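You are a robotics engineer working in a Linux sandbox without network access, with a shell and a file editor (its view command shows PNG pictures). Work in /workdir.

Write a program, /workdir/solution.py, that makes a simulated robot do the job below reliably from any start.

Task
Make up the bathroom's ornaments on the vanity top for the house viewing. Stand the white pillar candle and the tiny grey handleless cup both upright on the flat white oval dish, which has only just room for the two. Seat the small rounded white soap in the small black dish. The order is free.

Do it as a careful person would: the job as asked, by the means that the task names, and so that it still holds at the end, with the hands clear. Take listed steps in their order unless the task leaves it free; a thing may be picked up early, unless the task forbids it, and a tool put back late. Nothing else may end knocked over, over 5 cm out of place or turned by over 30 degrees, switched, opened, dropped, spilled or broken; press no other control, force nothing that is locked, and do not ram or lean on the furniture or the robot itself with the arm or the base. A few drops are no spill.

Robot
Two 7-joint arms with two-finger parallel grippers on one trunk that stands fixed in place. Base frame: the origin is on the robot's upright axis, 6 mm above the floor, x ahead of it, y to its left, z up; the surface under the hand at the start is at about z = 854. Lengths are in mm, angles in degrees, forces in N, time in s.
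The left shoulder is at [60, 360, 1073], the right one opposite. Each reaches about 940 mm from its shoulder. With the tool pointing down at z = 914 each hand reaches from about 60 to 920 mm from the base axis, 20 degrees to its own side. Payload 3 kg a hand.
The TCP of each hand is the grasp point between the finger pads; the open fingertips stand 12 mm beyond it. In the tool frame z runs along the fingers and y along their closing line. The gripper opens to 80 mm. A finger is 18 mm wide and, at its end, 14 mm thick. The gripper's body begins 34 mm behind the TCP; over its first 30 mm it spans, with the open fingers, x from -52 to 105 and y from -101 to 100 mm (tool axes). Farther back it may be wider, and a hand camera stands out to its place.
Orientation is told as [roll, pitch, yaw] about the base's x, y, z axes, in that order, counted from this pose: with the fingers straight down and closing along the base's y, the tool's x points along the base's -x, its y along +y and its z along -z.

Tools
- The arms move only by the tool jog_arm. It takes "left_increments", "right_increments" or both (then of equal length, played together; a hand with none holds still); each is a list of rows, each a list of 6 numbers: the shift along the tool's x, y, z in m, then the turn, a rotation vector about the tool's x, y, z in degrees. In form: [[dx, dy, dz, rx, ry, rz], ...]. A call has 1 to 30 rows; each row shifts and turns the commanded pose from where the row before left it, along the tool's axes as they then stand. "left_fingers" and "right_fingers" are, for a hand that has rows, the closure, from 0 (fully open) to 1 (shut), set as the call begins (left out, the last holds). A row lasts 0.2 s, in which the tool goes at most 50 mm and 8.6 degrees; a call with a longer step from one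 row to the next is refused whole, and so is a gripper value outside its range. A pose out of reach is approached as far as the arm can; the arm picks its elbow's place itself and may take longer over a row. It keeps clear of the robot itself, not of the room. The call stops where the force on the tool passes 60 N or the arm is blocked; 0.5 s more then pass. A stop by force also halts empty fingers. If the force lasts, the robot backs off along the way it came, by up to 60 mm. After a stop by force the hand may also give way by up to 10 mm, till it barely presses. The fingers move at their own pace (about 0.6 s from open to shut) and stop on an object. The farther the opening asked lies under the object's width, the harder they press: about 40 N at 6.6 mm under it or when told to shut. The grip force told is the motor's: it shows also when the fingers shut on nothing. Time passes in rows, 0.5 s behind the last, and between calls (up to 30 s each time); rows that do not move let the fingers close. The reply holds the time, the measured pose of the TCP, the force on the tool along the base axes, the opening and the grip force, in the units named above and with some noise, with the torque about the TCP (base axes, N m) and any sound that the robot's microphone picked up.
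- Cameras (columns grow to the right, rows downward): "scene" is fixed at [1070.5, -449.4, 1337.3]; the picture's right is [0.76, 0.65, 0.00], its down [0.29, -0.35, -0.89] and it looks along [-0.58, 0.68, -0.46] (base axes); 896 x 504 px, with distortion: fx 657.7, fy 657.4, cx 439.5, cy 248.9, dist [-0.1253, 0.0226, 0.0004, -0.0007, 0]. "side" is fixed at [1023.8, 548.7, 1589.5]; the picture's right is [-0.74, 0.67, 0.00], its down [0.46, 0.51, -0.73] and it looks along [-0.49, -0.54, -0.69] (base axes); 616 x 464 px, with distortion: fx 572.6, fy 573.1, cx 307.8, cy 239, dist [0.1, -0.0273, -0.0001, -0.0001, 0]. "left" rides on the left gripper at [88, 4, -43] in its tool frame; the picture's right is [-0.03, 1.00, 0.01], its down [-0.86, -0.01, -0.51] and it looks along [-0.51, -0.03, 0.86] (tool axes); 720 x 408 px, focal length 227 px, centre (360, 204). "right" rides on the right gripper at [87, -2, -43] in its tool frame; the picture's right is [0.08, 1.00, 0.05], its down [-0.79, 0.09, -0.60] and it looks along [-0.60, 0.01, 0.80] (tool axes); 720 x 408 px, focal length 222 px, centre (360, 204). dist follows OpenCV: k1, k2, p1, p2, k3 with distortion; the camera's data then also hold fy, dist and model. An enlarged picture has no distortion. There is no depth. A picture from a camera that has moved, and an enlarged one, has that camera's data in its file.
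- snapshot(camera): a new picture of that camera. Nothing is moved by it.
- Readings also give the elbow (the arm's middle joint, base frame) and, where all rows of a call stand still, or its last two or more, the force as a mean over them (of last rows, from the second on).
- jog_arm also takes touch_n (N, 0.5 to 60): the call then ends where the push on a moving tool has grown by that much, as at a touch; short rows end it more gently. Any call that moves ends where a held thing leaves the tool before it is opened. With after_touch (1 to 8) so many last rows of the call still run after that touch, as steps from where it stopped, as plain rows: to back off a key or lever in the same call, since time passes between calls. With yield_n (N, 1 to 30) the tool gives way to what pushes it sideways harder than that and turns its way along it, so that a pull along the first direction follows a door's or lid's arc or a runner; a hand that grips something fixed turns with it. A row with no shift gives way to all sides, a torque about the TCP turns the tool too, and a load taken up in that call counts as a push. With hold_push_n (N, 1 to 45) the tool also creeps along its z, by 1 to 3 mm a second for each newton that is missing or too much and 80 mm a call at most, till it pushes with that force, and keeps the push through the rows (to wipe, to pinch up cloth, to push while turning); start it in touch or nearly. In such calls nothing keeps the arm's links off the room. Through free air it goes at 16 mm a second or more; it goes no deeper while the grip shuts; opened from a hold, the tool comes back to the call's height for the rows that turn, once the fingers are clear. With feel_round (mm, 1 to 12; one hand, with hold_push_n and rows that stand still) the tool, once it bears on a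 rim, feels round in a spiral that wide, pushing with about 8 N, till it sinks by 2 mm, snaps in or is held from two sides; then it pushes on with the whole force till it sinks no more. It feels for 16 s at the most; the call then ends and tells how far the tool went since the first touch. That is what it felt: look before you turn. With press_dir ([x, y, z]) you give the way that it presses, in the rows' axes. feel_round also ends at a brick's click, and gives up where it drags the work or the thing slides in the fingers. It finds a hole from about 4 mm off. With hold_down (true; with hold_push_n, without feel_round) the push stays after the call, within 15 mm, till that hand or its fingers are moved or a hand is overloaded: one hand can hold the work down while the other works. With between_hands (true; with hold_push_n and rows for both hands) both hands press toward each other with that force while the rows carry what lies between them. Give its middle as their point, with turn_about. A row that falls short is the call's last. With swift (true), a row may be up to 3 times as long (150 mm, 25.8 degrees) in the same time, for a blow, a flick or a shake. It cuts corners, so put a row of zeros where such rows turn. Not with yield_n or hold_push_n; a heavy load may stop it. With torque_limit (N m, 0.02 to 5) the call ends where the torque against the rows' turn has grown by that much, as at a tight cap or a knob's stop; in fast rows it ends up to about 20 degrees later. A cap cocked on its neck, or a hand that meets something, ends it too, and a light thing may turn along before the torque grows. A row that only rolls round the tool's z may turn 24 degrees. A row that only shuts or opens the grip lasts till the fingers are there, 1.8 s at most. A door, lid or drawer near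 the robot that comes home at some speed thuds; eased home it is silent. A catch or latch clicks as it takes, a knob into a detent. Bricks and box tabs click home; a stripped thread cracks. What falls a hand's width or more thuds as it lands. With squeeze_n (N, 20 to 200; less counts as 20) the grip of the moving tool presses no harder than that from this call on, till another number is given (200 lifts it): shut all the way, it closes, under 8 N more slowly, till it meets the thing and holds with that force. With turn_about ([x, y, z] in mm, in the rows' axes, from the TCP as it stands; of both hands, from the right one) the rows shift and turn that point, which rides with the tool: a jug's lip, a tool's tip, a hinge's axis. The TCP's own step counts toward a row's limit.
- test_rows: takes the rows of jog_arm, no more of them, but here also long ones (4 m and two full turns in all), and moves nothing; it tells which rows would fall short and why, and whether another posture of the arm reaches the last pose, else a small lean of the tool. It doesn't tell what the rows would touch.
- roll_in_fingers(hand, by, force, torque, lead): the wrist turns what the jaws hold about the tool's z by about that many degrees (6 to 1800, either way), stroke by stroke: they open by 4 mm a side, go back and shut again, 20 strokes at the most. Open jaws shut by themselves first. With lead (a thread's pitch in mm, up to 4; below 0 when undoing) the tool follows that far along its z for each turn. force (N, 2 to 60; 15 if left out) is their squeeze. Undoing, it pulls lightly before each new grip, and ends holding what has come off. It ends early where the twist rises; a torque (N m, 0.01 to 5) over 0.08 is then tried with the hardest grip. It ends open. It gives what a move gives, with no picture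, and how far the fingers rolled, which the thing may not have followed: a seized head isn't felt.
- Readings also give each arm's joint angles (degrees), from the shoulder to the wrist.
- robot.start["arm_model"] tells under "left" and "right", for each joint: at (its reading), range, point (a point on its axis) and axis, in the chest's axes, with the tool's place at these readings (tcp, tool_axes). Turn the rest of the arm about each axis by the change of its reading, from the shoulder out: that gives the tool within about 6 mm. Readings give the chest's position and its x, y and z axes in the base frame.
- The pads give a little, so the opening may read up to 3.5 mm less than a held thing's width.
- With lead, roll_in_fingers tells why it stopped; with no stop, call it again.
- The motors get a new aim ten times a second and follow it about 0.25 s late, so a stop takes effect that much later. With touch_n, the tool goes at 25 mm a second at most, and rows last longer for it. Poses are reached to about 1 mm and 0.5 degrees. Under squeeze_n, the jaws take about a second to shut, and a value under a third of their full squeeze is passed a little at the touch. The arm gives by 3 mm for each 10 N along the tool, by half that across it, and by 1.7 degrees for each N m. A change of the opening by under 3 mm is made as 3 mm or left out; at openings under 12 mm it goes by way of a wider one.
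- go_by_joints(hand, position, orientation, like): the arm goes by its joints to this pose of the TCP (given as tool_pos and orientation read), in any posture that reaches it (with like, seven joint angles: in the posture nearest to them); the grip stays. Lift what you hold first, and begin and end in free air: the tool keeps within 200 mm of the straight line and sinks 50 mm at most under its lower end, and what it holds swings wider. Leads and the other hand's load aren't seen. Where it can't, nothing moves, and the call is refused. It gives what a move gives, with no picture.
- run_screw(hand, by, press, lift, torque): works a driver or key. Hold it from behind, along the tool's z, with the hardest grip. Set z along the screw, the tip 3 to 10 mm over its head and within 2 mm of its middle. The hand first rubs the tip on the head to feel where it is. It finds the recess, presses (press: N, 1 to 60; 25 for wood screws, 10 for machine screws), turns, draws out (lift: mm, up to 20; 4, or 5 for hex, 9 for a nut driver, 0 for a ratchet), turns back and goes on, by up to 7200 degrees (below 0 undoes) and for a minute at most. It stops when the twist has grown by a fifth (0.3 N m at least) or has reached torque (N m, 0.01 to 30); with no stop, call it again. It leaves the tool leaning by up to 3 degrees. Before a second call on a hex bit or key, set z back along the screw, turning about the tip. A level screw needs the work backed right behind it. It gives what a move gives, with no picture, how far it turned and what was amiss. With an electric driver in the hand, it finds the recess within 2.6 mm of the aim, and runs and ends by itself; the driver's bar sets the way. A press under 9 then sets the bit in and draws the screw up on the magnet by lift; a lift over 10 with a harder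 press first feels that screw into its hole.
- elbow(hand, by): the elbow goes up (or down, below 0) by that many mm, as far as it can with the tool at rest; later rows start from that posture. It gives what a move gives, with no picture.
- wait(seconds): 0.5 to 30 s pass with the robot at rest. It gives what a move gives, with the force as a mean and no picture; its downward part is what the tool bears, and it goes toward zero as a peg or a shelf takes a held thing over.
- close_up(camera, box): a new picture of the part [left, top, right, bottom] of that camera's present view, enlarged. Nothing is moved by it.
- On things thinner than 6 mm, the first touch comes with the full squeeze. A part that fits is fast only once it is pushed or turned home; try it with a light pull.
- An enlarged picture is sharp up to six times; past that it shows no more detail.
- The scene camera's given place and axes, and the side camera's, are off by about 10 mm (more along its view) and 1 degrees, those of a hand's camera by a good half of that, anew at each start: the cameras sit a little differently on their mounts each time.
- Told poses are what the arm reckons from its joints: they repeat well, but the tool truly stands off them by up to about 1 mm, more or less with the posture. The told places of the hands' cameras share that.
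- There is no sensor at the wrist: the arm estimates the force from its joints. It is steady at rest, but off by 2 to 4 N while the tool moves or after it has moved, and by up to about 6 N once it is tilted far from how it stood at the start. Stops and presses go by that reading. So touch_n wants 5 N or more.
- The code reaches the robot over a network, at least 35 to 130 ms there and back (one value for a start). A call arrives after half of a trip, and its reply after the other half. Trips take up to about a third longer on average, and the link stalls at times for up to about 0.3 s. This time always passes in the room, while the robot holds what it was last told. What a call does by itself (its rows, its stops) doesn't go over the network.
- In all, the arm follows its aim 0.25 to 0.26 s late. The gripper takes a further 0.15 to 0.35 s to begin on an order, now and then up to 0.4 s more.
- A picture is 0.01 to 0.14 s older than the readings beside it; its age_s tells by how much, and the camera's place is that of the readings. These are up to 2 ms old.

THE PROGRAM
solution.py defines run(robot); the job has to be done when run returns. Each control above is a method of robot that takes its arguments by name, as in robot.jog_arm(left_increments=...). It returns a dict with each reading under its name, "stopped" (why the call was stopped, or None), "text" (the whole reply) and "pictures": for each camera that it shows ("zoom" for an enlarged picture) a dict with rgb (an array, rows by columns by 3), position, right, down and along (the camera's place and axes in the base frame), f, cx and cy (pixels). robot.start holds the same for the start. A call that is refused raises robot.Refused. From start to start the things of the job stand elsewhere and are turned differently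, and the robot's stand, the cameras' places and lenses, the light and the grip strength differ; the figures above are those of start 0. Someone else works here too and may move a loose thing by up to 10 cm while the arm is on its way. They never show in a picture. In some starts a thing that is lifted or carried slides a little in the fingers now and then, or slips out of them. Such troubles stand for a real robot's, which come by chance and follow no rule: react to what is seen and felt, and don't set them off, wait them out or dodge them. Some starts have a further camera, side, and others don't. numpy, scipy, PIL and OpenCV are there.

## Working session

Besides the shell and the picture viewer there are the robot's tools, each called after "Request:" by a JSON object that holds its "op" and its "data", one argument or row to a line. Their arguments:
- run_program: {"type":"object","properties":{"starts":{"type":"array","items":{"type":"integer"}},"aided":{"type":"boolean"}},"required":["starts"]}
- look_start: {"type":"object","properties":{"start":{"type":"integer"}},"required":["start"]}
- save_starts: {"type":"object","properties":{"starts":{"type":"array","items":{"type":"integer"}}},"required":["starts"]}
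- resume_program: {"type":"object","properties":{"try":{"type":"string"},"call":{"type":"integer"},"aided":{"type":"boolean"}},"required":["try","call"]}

Start 0 reads:
clock: 0.0
left_tool_pos: [552.5, 410.0, 1088.2]
left_orientation: [-0.1, 0.0, 0.0]
left_ft_force: [0.0, 0.0, 0.0]
left_torque: [0.0, 0.0, 0.0]
left_finger_gap: 80.0
left_grip_force: 0.1
left_joint angles: [-3.8, -9.7, -2.0, 127.1, -0.2, 62.6, -5.6]
left_elbow: [88.0, 365.0, 1398.1]
right_tool_pos: [566.5, -120.2, 1122.5]
right_orientation: [0.0, 0.0, 0.0]
right_ft_force: [0.0, 0.0, 0.0]
right_torque: [0.0, 0.0, 0.0]
right_finger_gap: 80.0
right_grip_force: 0.1
right_joint angles: [17.8, 0.3, 7.6, 110.5, -0.1, 69.2, 25.3]
right_elbow: [135.9, -324.0, 1389.1]
chest position: [0.0, -0.1, 1072.7]
chest axes: [[1.0, 0.0, 0.0], [0.0, 1.0, 0.0], [0.0, 0.0, 1.0]]
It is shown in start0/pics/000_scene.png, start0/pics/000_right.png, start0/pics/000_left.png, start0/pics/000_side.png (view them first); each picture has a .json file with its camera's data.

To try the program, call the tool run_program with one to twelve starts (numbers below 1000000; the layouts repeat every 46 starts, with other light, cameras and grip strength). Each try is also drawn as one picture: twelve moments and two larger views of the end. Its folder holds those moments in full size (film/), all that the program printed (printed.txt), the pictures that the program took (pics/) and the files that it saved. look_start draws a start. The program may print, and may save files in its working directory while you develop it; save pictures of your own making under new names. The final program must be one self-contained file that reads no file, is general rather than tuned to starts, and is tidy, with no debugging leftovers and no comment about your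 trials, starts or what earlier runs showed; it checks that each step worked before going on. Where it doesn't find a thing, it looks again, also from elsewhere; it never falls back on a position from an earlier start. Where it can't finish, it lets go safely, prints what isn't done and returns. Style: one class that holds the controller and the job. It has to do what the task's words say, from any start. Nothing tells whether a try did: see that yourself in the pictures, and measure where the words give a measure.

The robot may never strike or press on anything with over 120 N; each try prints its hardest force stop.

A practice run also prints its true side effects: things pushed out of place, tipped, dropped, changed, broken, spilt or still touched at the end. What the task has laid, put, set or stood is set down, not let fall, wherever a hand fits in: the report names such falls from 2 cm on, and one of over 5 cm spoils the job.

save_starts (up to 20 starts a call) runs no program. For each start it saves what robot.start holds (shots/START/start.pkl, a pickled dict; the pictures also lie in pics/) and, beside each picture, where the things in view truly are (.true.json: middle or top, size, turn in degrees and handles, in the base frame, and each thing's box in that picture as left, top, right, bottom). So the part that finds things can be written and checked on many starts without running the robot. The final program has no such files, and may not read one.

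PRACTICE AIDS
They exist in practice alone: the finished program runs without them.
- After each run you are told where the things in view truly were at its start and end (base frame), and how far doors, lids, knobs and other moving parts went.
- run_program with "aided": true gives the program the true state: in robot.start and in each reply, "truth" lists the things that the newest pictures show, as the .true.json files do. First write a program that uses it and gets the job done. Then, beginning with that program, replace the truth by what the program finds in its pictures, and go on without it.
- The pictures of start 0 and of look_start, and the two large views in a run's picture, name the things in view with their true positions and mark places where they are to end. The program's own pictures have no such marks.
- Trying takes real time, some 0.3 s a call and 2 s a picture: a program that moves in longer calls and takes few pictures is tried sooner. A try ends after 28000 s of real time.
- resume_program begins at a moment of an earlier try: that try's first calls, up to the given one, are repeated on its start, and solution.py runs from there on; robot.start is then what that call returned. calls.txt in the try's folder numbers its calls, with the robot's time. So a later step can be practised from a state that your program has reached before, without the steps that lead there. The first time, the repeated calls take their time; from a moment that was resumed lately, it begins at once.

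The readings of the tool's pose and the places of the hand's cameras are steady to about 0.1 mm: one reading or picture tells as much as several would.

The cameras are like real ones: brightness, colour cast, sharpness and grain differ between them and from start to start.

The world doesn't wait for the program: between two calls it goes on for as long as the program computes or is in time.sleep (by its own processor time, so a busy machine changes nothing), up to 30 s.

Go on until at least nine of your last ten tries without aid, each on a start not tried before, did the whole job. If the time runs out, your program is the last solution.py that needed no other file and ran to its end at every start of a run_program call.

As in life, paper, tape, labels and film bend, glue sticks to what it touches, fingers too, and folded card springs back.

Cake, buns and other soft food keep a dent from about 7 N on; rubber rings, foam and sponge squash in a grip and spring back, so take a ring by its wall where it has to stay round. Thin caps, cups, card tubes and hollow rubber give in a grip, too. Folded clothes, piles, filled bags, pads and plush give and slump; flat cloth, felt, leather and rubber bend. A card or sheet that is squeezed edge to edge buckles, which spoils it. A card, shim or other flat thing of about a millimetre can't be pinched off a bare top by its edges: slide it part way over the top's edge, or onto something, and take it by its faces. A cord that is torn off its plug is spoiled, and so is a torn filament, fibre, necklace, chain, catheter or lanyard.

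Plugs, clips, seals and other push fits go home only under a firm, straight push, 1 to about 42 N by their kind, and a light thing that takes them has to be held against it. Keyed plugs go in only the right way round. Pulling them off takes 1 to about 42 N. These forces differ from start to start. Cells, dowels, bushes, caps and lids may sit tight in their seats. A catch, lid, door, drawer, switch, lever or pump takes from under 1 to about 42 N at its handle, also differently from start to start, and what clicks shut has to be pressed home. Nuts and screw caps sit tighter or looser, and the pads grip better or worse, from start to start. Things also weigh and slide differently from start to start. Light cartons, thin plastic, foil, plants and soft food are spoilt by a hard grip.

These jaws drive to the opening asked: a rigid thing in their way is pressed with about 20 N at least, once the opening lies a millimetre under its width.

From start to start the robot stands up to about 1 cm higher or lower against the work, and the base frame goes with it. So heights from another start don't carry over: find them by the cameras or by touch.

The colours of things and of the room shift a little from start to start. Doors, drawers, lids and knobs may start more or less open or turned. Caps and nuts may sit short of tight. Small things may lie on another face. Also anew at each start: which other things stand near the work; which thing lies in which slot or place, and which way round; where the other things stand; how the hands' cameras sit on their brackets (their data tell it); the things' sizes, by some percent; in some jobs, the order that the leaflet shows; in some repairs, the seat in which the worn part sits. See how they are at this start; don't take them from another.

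```bash
cd /workdir; ls -laR . | head -50; cat start0/pics/*.json; nproc; free -g; python3 -c "import cv2, scipy, numpy; print(cv2.__version__, scipy.__version__, numpy.__version__)"; pip list 2>/dev/null
```

```text
.:
total 16
drwxr-xr-x  4 agent agent 4096 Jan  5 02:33 .
drwxr-xr-x 22 root  root  4096 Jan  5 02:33 ..
drwxr-xr-x  2 agent agent 4096 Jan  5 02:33 pics
drwxr-xr-x  3 agent agent 4096 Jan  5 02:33 start0

./pics:
total 8
drwxr-xr-x 2 agent agent 4096 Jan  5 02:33 .
drwxr-xr-x 4 agent agent 4096 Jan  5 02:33 ..

./start0:
total 12
drwxr-xr-x 3 agent agent 4096 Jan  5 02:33 .
drwxr-xr-x 4 agent agent 4096 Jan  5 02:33 ..
drwxr-xr-x 2 agent agent 4096 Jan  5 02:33 pics

./start0/pics:
total 1904
drwxr-xr-x 2 agent agent   4096 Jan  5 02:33 .
drwxr-xr-x 3 agent agent   4096 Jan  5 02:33 ..
-rw-r--r-- 1 agent agent    195 Jan  1  1970 000_left.json
-rw-r--r-- 1 agent agent 458559 Jan  1  1970 000_left.png
-rw-r--r-- 1 agent agent    197 Jan  1  1970 000_right.json
-rw-r--r-- 1 agent agent 419235 Jan  1  1970 000_right.png
-rw-r--r-- 1 agent agent    276 Jan  1  1970 000_scene.json
-rw-r--r-- 1 agent agent 608882 Jan  1  1970 000_scene.png
-rw-r--r-- 1 agent agent    273 Jan  1  1970 000_side.json
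-rw-r--r-- 1 agent agent 433395 Jan  1  1970 000_side.png
{"position": [465.3, 413.2, 1130.3], "right": [0.0266, 0.9995, -0.0175], "down": [0.8615, -0.014, 0.5075], "along": [0.507, -0.0286, -0.8615], "f": 227.1, "cx": 360.0, "cy": 204.0, "age_s": 0.05}{"position": [480.6, -121.1, 1165.8], "right": [-0.0822, 0.9956, -0.0459], "down": [0.7949, 0.0932, 0.5995], "along": [0.6011, 0.0129, -0.799], "f": 222.5, "cx": 360.0, "cy": 204.0, "age_s": 0.024}{"position": [1070.5, -449.4, 1337.3], "right": [0.7632, 0.6461, 0.0], "down": [0.2942, -0.3475, -0.8903], "along": [-0.5753, 0.6795, -0.4553], "f": 657.7, "cx": 439.5, "cy": 248.9, "fy": 657.4, "dist": [-0.1253, 0.0226, 0.0004, -0.0007, 0], "model": "radial", "age_s": 0.043}{"position": [1023.8, 548.7, 1589.5], "right": [-0.7429, 0.6694, 0.0], "down": [0.4607, 0.5113, -0.7255], "along": [-0.4857, -0.539, -0.6882], "f": 572.6, "cx": 307.8, "cy": 239.0, "fy": 573.1, "dist": [0.1, -0.0273, -0.0001, -0.0001, 0], "model": "radial", "age_s": 0.039}2
               total        used        free      shared  buff/cache   available
Mem:               3           0           3           0           0           3
Swap:              0           0           0
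4.12.0 1.16.1 2.3.5
```

View /workdir/start0/pics/000_scene.png

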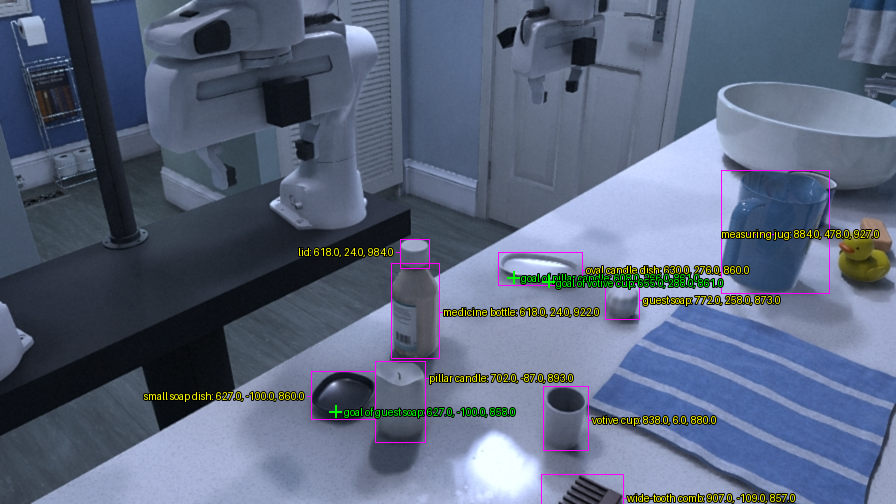

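View /workdir/start0/pics/000_right.png

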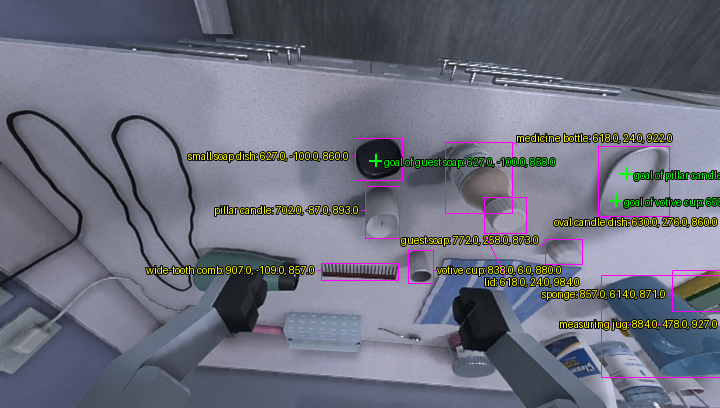

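View /workdir/start0/pics/000_left.png

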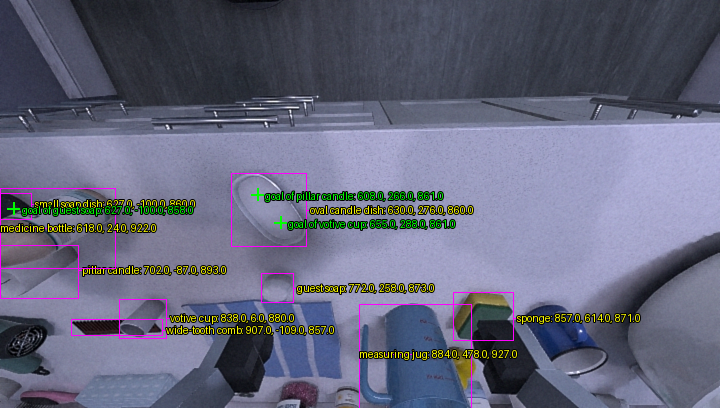

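View /workdir/start0/pics/000_side.png

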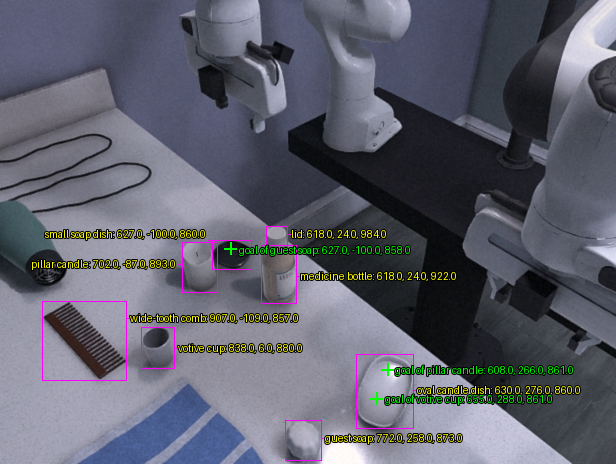

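Request:
{"op": "save_starts", "data": {
  "starts": [0,1,2,3,4,5,6,7,8,9,10,11,12,13,14,15,16,17,18,19]
}}

```text
shots/0: start.pkl, pics/000_scene.true.json, pics/000_right.true.json, pics/000_left.true.json, pics/000_side.true.json
shots/1: start.pkl, pics/000_scene.true.json, pics/000_right.true.json, pics/000_left.true.json, pics/000_side.true.json
shots/2: start.pkl, pics/000_scene.true.json, pics/000_right.true.json, pics/000_left.true.json, pics/000_side.true.json
shots/3: start.pkl, pics/000_scene.true.json, pics/000_right.true.json, pics/000_left.true.json, pics/000_side.true.json
shots/4: start.pkl, pics/000_scene.true.json, pics/000_right.true.json, pics/000_left.true.json, pics/000_side.true.json
shots/5: start.pkl, pics/000_scene.true.json, pics/000_right.true.json, pics/000_left.true.json, pics/000_side.true.json
shots/6: start.pkl, pics/000_scene.true.json, pics/000_right.true.json, pics/000_left.true.json, pics/000_side.true.json
shots/7: start.pkl, pics/000_scene.true.json, pics/000_right.true.json, pics/000_left.true.json, pics/000_side.true.json
shots/8: start.pkl, pics/000_scene.true.json, pics/000_right.true.json, pics/000_left.true.json, pics/000_side.true.json
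shots/9: start.pkl, pics/000_scene.true.json, pics/000_right.true.json, pics/000_left.true.json, pics/000_side.true.json
shots/10: start.pkl, pics/000_scene.true.json, pics/000_right.true.json, pics/000_left.true.json, pics/000_side.true.json
shots/11: start.pkl, pics/000_scene.true.json, pics/000_right.true.json, pics/000_left.true.json, pics/000_side.true.json
shots/12: start.pkl, pics/000_scene.true.json, pics/000_right.true.json, pics/000_left.true.json, pics/000_side.true.json
shots/13: start.pkl, pics/000_scene.true.json, pics/000_right.true.json, pics/000_left.true.json, pics/000_side.true.json
shots/14: start.pkl, pics/000_scene.true.json, pics/000_right.true.json, pics/000_left.true.json, pics/000_side.true.json
shots/15: start.pkl, pics/000_scene.true.json, pics/000_right.true.json, pics/000_left.true.json, pics/000_side.true.json
shots/16: start.pkl, pics/000_scene.true.json, pics/000_right.true.json, pics/000_left.true.json, pics/000_side.true.json
shots/17: start.pkl, pics/000_scene.true.json, pics/000_right.true.json, pics/000_left.true.json, pics/000_side.true.json
shots/18: start.pkl, pics/000_scene.true.json, pics/000_right.true.json, pics/000_left.true.json, pics/000_side.true.json
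shots/19: start.pkl, pics/000_scene.true.json, pics/000_right.true.json, pics/000_left.true.json, pics/000_side.true.json
```

```bash
cd /workdir; ls -la shots/0 shots/0/pics; for f in shots/0/pics/*.true.json; do echo $f; cat $f; echo; done; python3 -c "
import pickle
d=pickle.load(open('shots/0/start.pkl','rb'))
for k,v in d.items():
    if k=='pictures':
        for c,p in v.items(): print(c,{a:(b.shape if hasattr(b,'shape') and a=='rgb' else b) for a,b in p.items()})
    else: print(k,repr(v))
"
```

```text
shots/0:
total 3900
drwxr-xr-x  3 agent agent    4096 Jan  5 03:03 .
drwxr-xr-x 22 agent agent    4096 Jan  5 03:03 ..
drwxr-xr-x  2 agent agent    4096 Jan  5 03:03 pics
-rw-r--r--  1 agent agent 3979989 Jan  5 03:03 start.pkl

shots/0/pics:
total 1920
drwxr-xr-x 2 agent agent   4096 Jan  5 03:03 .
drwxr-xr-x 3 agent agent   4096 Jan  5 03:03 ..
-rw-r--r-- 1 agent agent    195 Jan  1  1970 000_left.json
-rw-r--r-- 1 agent agent 465457 Jan  1  1970 000_left.png
-rw-r--r-- 1 agent agent   1866 Jan  1  1970 000_left.true.json
-rw-r--r-- 1 agent agent    197 Jan  1  1970 000_right.json
-rw-r--r-- 1 agent agent 408639 Jan  1  1970 000_right.png
-rw-r--r-- 1 agent agent   1904 Jan  1  1970 000_right.true.json
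-rw-r--r-- 1 agent agent    276 Jan  1  1970 000_scene.json
-rw-r--r-- 1 agent agent 610540 Jan  1  1970 000_scene.png
-rw-r--r-- 1 agent agent   1875 Jan  1  1970 000_scene.true.json
-rw-r--r-- 1 agent agent    273 Jan  1  1970 000_side.json
-rw-r--r-- 1 agent agent 432055 Jan  1  1970 000_side.png
-rw-r--r-- 1 agent agent   1845 Jan  1  1970 000_side.true.json
shots/0/pics/000_left.true.json
{"time_s": 0.0, "things": [{"name": "pillar candle", "centre": [702.0, -87.0, 893.0], "size": [50.0, 50.0, 77.0], "yaw": -113.0, "tilt": 0, "foot_top_z": [854.0, 931.0], "box": [0, 245, 78, 298]}, {"name": "oval candle dish", "centre": [630.0, 276.0, 860.0], "size": [120.0, 70.0, 12.0], "yaw": 25.0, "tilt": 0, "foot_top_z": [854.0, 866.0], "box": [231, 173, 306, 246]}, {"name": "votive cup", "centre": [838.0, 6.0, 880.0], "size": [42.0, 41.0, 52.0], "yaw": 7.0, "tilt": 0, "foot_top_z": [854.0, 906.0], "box": [119, 299, 166, 338]}, {"name": "guest soap", "centre": [772.0, 258.0, 873.0], "size": [50.0, 42.0, 38.0], "yaw": 97.0, "tilt": 0, "foot_top_z": [854.0, 892.0], "box": [261, 273, 293, 302]}, {"name": "guest soap dish", "top": [627.0, -100.0, 858.0], "size": [43.0, 40.0], "yaw": 110.0}, {"name": "lid", "centre": [618.0, 24.0, 984.0], "size": [33.0, 33.0, 20.0], "yaw": -90.0, "tilt": 0, "foot_top_z": [974.0, 994.0]}, {"name": "medicine bottle", "centre": [618.0, 24.0, 922.0], "size": [54.0, 54.0, 136.0], "yaw": -90.0, "tilt": 0, "foot_top_z": [854.0, 990.0], "box": [0, 188, 115, 268]}, {"name": "small soap dish", "centre": [627.0, -100.0, 860.0], "size": [67.0, 62.0, 12.0], "yaw": 110.0, "tilt": 0, "foot_top_z": [854.0, 866.0], "box": [0, 193, 31, 219]}, {"name": "measuring jug", "centre": [884.0, 478.0, 927.0], "size": [173.0, 120.0, 145.0], "yaw": -108.0, "tilt": 0, "foot_top_z":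 [854.0, 999.0], "handles": [[860.0, 402.0, 934.0]], "box": [359, 304, 471, 408]}, {"name": "sponge", "centre": [857.0, 614.0, 871.0], "corners": [[808.0, 592.0, 857.0], [896.0, 576.0, 857.0], [907.0, 635.0, 871.0], [819.0, 651.0, 883.0]], "top_z": 886.0, "box": [453, 292, 513, 340]}, {"name": "wide-tooth comb", "centre": [907.0, -109.0, 857.0], "size": [170.0, 45.0, 5.0], "yaw": -86.0, "tilt": 1, "foot_top_z": [854.0, 859.0], "box": [71, 319, 162, 335]}]}
shots/0/pics/000_right.true.json
{"time_s": 0.0, "things": [{"name": "pillar candle", "centre": [702.0, -87.0, 893.0], "size": [50.0, 50.0, 77.0], "yaw": -113.0, "tilt": 0, "foot_top_z": [854.0, 931.0], "box": [365, 186, 399, 238]}, {"name": "oval candle dish", "centre": [630.0, 276.0, 860.0], "size": [120.0, 70.0, 12.0], "yaw": 25.0, "tilt": 0, "foot_top_z": [854.0, 866.0], "box": [598, 146, 669, 216]}, {"name": "votive cup", "centre": [838.0, 6.0, 880.0], "size": [42.0, 41.0, 52.0], "yaw": 7.0, "tilt": 0, "foot_top_z": [854.0, 906.0], "box": [408, 250, 433, 283]}, {"name": "guest soap", "centre": [772.0, 258.0, 873.0], "size": [50.0, 42.0, 38.0], "yaw": 97.0, "tilt": 0, "foot_top_z": [854.0, 892.0], "box": [545, 239, 582, 264]}, {"name": "guest soap dish", "top": [627.0, -100.0, 858.0], "size": [43.0, 40.0], "yaw": 110.0}, {"name": "lid", "centre": [618.0, 24.0, 984.0], "size": [33.0, 33.0, 20.0], "yaw": -90.0, "tilt": 0, "foot_top_z": [974.0, 994.0], "box": [484, 197, 526, 233]}, {"name": "medicine bottle", "centre": [618.0, 24.0, 922.0], "size": [54.0, 54.0, 136.0], "yaw": -90.0, "tilt": 0, "foot_top_z": [854.0, 990.0], "box": [445, 142, 512, 213]}, {"name": "small soap dish", "centre": [627.0, -100.0, 860.0], "size": [67.0, 62.0, 12.0], "yaw": 110.0, "tilt": 0, "foot_top_z": [854.0, 866.0], "box": [355, 138, 402,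 180]}, {"name": "measuring jug", "centre": [884.0, 478.0, 927.0], "size": [173.0, 120.0, 145.0], "yaw": -108.0, "tilt": 0, "foot_top_z": [854.0, 999.0], "handles": [[860.0, 402.0, 934.0]], "box": [601, 275, 720, 377]}, {"name": "sponge", "centre": [857.0, 614.0, 871.0], "corners": [[808.0, 592.0, 857.0], [896.0, 576.0, 857.0], [907.0, 635.0, 871.0], [819.0, 651.0, 883.0]], "top_z": 886.0, "box": [672, 270, 720, 311]}, {"name": "wide-tooth comb", "centre": [907.0, -109.0, 857.0], "size": [170.0, 45.0, 5.0], "yaw": -86.0, "tilt": 1, "foot_top_z": [854.0, 859.0], "box": [321, 263, 398, 280]}]}
shots/0/pics/000_scene.true.json
{"time_s": 0.0, "things": [{"name": "pillar candle", "centre": [702.0, -87.0, 893.0], "size": [50.0, 50.0, 77.0], "yaw": -113.0, "tilt": 0, "foot_top_z": [854.0, 931.0], "box": [375, 361, 425, 442]}, {"name": "oval candle dish", "centre": [630.0, 276.0, 860.0], "size": [120.0, 70.0, 12.0], "yaw": 25.0, "tilt": 0, "foot_top_z": [854.0, 866.0], "box": [498, 252, 582, 285]}, {"name": "votive cup", "centre": [838.0, 6.0, 880.0], "size": [42.0, 41.0, 52.0], "yaw": 7.0, "tilt": 0, "foot_top_z": [854.0, 906.0], "box": [543, 386, 588, 450]}, {"name": "guest soap", "centre": [772.0, 258.0, 873.0], "size": [50.0, 42.0, 38.0], "yaw": 97.0, "tilt": 0, "foot_top_z": [854.0, 892.0], "box": [605, 283, 639, 319]}, {"name": "guest soap dish", "top": [627.0, -100.0, 858.0], "size": [43.0, 40.0], "yaw": 110.0}, {"name": "lid", "centre": [618.0, 24.0, 984.0], "size": [33.0, 33.0, 20.0], "yaw": -90.0, "tilt": 0, "foot_top_z": [974.0, 994.0], "box": [400, 239, 429, 268]}, {"name": "medicine bottle", "centre": [618.0, 24.0, 922.0], "size": [54.0, 54.0, 136.0], "yaw": -90.0, "tilt": 0, "foot_top_z": [854.0, 990.0], "box": [391, 263, 439, 358]}, {"name": "small soap dish", "centre":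 [627.0, -100.0, 860.0], "size": [67.0, 62.0, 12.0], "yaw": 110.0, "tilt": 0, "foot_top_z": [854.0, 866.0], "box": [311, 371, 375, 419]}, {"name": "measuring jug", "centre": [884.0, 478.0, 927.0], "size": [173.0, 120.0, 145.0], "yaw": -108.0, "tilt": 0, "foot_top_z": [854.0, 999.0], "handles": [[860.0, 402.0, 934.0]], "box": [721, 170, 829, 293]}, {"name": "sponge", "centre": [857.0, 614.0, 871.0], "corners": [[808.0, 592.0, 857.0], [896.0, 576.0, 857.0], [907.0, 635.0, 871.0], [819.0, 651.0, 883.0]], "top_z": 886.0}, {"name": "wide-tooth comb", "centre": [907.0, -109.0, 857.0], "size": [170.0, 45.0, 5.0], "yaw": -86.0, "tilt": 1, "foot_top_z": [854.0, 859.0], "box": [541, 474, 623, 524]}]}
shots/0/pics/000_side.true.json
{"time_s": 0.0, "things": [{"name": "pillar candle", "centre": [702.0, -87.0, 893.0], "size": [50.0, 50.0, 77.0], "yaw": -113.0, "tilt": 0, "foot_top_z": [854.0, 931.0], "box": [182, 242, 217, 292]}, {"name": "oval candle dish", "centre": [630.0, 276.0, 860.0], "size": [120.0, 70.0, 12.0], "yaw": 25.0, "tilt": 0, "foot_top_z": [854.0, 866.0], "box": [356, 354, 413, 428]}, {"name": "votive cup", "centre": [838.0, 6.0, 880.0], "size": [42.0, 41.0, 52.0], "yaw": 7.0, "tilt": 0, "foot_top_z": [854.0, 906.0], "box": [141, 327, 174, 368]}, {"name": "guest soap", "centre": [772.0, 258.0, 873.0], "size": [50.0, 42.0, 38.0], "yaw": 97.0, "tilt": 0, "foot_top_z": [854.0, 892.0], "box": [285, 420, 321, 460]}, {"name": "guest soap dish", "top": [627.0, -100.0, 858.0], "size": [43.0, 40.0], "yaw": 110.0}, {"name": "lid", "centre": [618.0, 24.0, 984.0], "size": [33.0, 33.0, 20.0], "yaw": -90.0, "tilt": 0, "foot_top_z": [974.0, 994.0], "box": [266, 226, 287, 249]}, {"name": "medicine bottle", "centre": [618.0, 24.0, 922.0], "size": [54.0, 54.0, 136.0], "yaw": -90.0, "tilt":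 0, "foot_top_z": [854.0, 990.0], "box": [261, 245, 296, 303]}, {"name": "small soap dish", "centre": [627.0, -100.0, 860.0], "size": [67.0, 62.0, 12.0], "yaw": 110.0, "tilt": 0, "foot_top_z": [854.0, 866.0], "box": [212, 240, 251, 269]}, {"name": "measuring jug", "centre": [884.0, 478.0, 927.0], "size": [173.0, 120.0, 145.0], "yaw": -108.0, "tilt": 0, "foot_top_z": [854.0, 999.0], "handles": [[860.0, 402.0, 934.0]]}, {"name": "sponge", "centre": [857.0, 614.0, 871.0], "corners": [[808.0, 592.0, 857.0], [896.0, 576.0, 857.0], [907.0, 635.0, 871.0], [819.0, 651.0, 883.0]], "top_z": 886.0}, {"name": "wide-tooth comb", "centre": [907.0, -109.0, 857.0], "size": [170.0, 45.0, 5.0], "yaw": -86.0, "tilt": 1, "foot_top_z": [854.0, 859.0], "box": [42, 301, 126, 380]}]}
stopped None
text 'clock: 0.0\nleft_tool_pos: [552.5, 410.0, 1088.2]\nleft_orientation: [-0.1, 0.0, 0.0]\nleft_ft_force: [0.0, 0.0, 0.0]\nleft_torque: [0.0, 0.0, 0.0]\nleft_finger_gap: 80.0\nleft_grip_force: 0.1\nleft_joint angles: [-3.8, -9.7, -2.0, 127.1, -0.2, 62.6, -5.6]\nleft_elbow: [88.0, 365.0, 1398.1]\nright_tool_pos: [566.5, -120.2, 1122.5]\nright_orientation: [0.0, 0.0, 0.0]\nright_ft_force: [0.0, 0.0, 0.0]\nright_torque: [0.0, 0.0, 0.0]\nright_finger_gap: 80.0\nright_grip_force: 0.1\nright_joint angles: [17.8, 0.3, 7.6, 110.5, -0.1, 69.2, 25.3]\nright_elbow: [135.9, -324.0, 1389.1]\nchest position: [0.0, -0.1, 1072.7]\nchest axes: [[1.0, 0.0, 0.0], [0.0, 1.0, 0.0], [0.0, 0.0, 1.0]]'
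clock 0.0
left_tool_pos [552.5, 410.0, 1088.2]
left_orientation [-0.1, 0.0, 0.0]
left_ft_force [0.0, 0.0, 0.0]
left_torque [0.0, 0.0, 0.0]
left_finger_gap 80.0
left_grip_force 0.1
left_joint angles [-3.8, -9.7, -2.0, 127.1, -0.2, 62.6, -5.6]
left_elbow [88.0, 365.0, 1398.1]
right_tool_pos [566.5, -120.2, 1122.5]
right_orientation [0.0, 0.0, 0.0]
right_ft_force [0.0, 0.0, 0.0]
right_torque [0.0, 0.0, 0.0]
right_finger_gap 80.0
right_grip_force 0.1
right_joint angles [17.8, 0.3, 7.6, 110.5, -0.1, 69.2, 25.3]
right_elbow [135.9, -324.0, 1389.1]
chest position [0.0, -0.1, 1072.7]
chest axes [[1.0, 0.0, 0.0], [0.0, 1.0, 0.0], [0.0, 0.0, 1.0]]
scene {'position': array([1070.5, -449.4, 1337.3]), 'right': array([0.7632, 0.6461, 0.    ]), 'down': array([ 0.2942, -0.3475, -0.8903]), 'along': array([-0.5753,  0.6795, -0.4553]), 'f': 657.7, 'cx': 439.5, 'cy': 248.9, 'fy': 657.4, 'dist': array([-0.1253,  0.0226,  0.0004, -0.0007,  0.    ]), 'model': 'radial', 'age_s': 0.043, 'rgb': (504, 896, 3)}
right {'position': array([ 480.6, -121.1, 1165.8]), 'right': array([-0.0822,  0.9956, -0.0459]), 'down': array([0.7949, 0.0932, 0.5995]), 'along': array([ 0.6011,  0.0129, -0.799 ]), 'f': 222.5, 'cx': 360.0, 'cy': 204.0, 'age_s': 0.024, 'rgb': (408, 720, 3)}
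left {'position': array([ 465.3,  413.2, 1130.3]), 'right': array([ 0.0266,  0.9995, -0.0175]), 'down': array([ 0.8615, -0.014 ,  0.5075]), 'along': array([ 0.507 , -0.0286, -0.8615]), 'f': 227.1, 'cx': 360.0, 'cy': 204.0, 'age_s': 0.05, 'rgb': (408, 720, 3)}
side {'position': array([1023.8,  548.7, 1589.5]), 'right': array([-0.7429,  0.6694,  0.    ]), 'down': array([ 0.4607,  0.5113, -0.7255]), 'along': array([-0.4857, -0.539 , -0.6882]), 'f': 572.6, 'cx': 307.8, 'cy': 239.0, 'fy': 573.1, 'dist': array([ 0.1   , -0.0273, -0.0001, -0.0001,  0.    ]), 'model': 'radial', 'age_s': 0.039, 'rgb': (464, 616, 3)}
arm_model {'left': {'at': [-3.78, -9.7, -1.96, 127.07, -0.21, 62.63, -5.62], 'range': [[-164.0, 164.0], [-99.0, 99.0], [-164.0, 164.0], [6.0, 174.0], [-164.0, 164.0], [-33.0, 179.0], [-209.0, 119.0]], 'point': [[60.0, 360.0, 0.0], [60.0, 360.0, 0.0], [6.9, 356.5, 311.5], [87.8, 364.7, 325.4], [464.9, 401.8, 222.0], [464.9, 401.8, 222.0], [552.5, 410.1, 115.0]], 'axis': [[0.0, 0.0, -1.0], [-0.066, 0.9978, 0.0], [0.1681, 0.0111, -0.9857], [-0.0995, 0.995, -0.0058], [-0.8838, -0.0857, 0.4599], [-0.0978, 0.9952, -0.0024], [-0.0001, 0.0024, 1.0]], 'slides': [False, False, False, False, False, False, False], 'tcp': [552.5, 409.9, 15.0], 'tool_axes': [[-1.0, 0.0002, -0.0001], [0.0002, 1.0, -0.0024], [0.0001, -0.0024, -1.0]]}, 'right': {'at': [17.77, 0.3, 7.58, 110.46, -0.05, 69.24, 25.35], 'range': [[-164.0, 164.0], [-99.0, 99.0], [-164.0, 164.0], [6.0, 174.0], [-164.0, 164.0], [-33.0, 179.0], [-209.0, 119.0]], 'point': [[60.0, -360.0, 0.0], [60.0, -360.0, 0.0], [61.6, -359.5, 316.0], [136.1, -324.2, 315.6], [487.1, -157.9, 256.6], [487.1, -157.9, 256.6], [566.6, -120.2, 149.6]], 'axis': [[0.0, 0.0, 1.0], [-0.3052, 0.9523, 0.0], [0.005, 0.0016, 1.0], [-0.4281, 0.9037, 0.0007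], [0.845, 0.4005, -0.3545], [-0.4284, 0.9036, -0.0002], [0.0, -0.0002, -1.0]], 'slides': [False, False, False, False, False, False, False], 'tcp': [566.6, -120.3, 49.6], 'tool_axes': [[-1.0, -0.0003, 0.0], [-0.0003, 1.0, -0.0002], [0.0, -0.0002, -1.0]]}}
```

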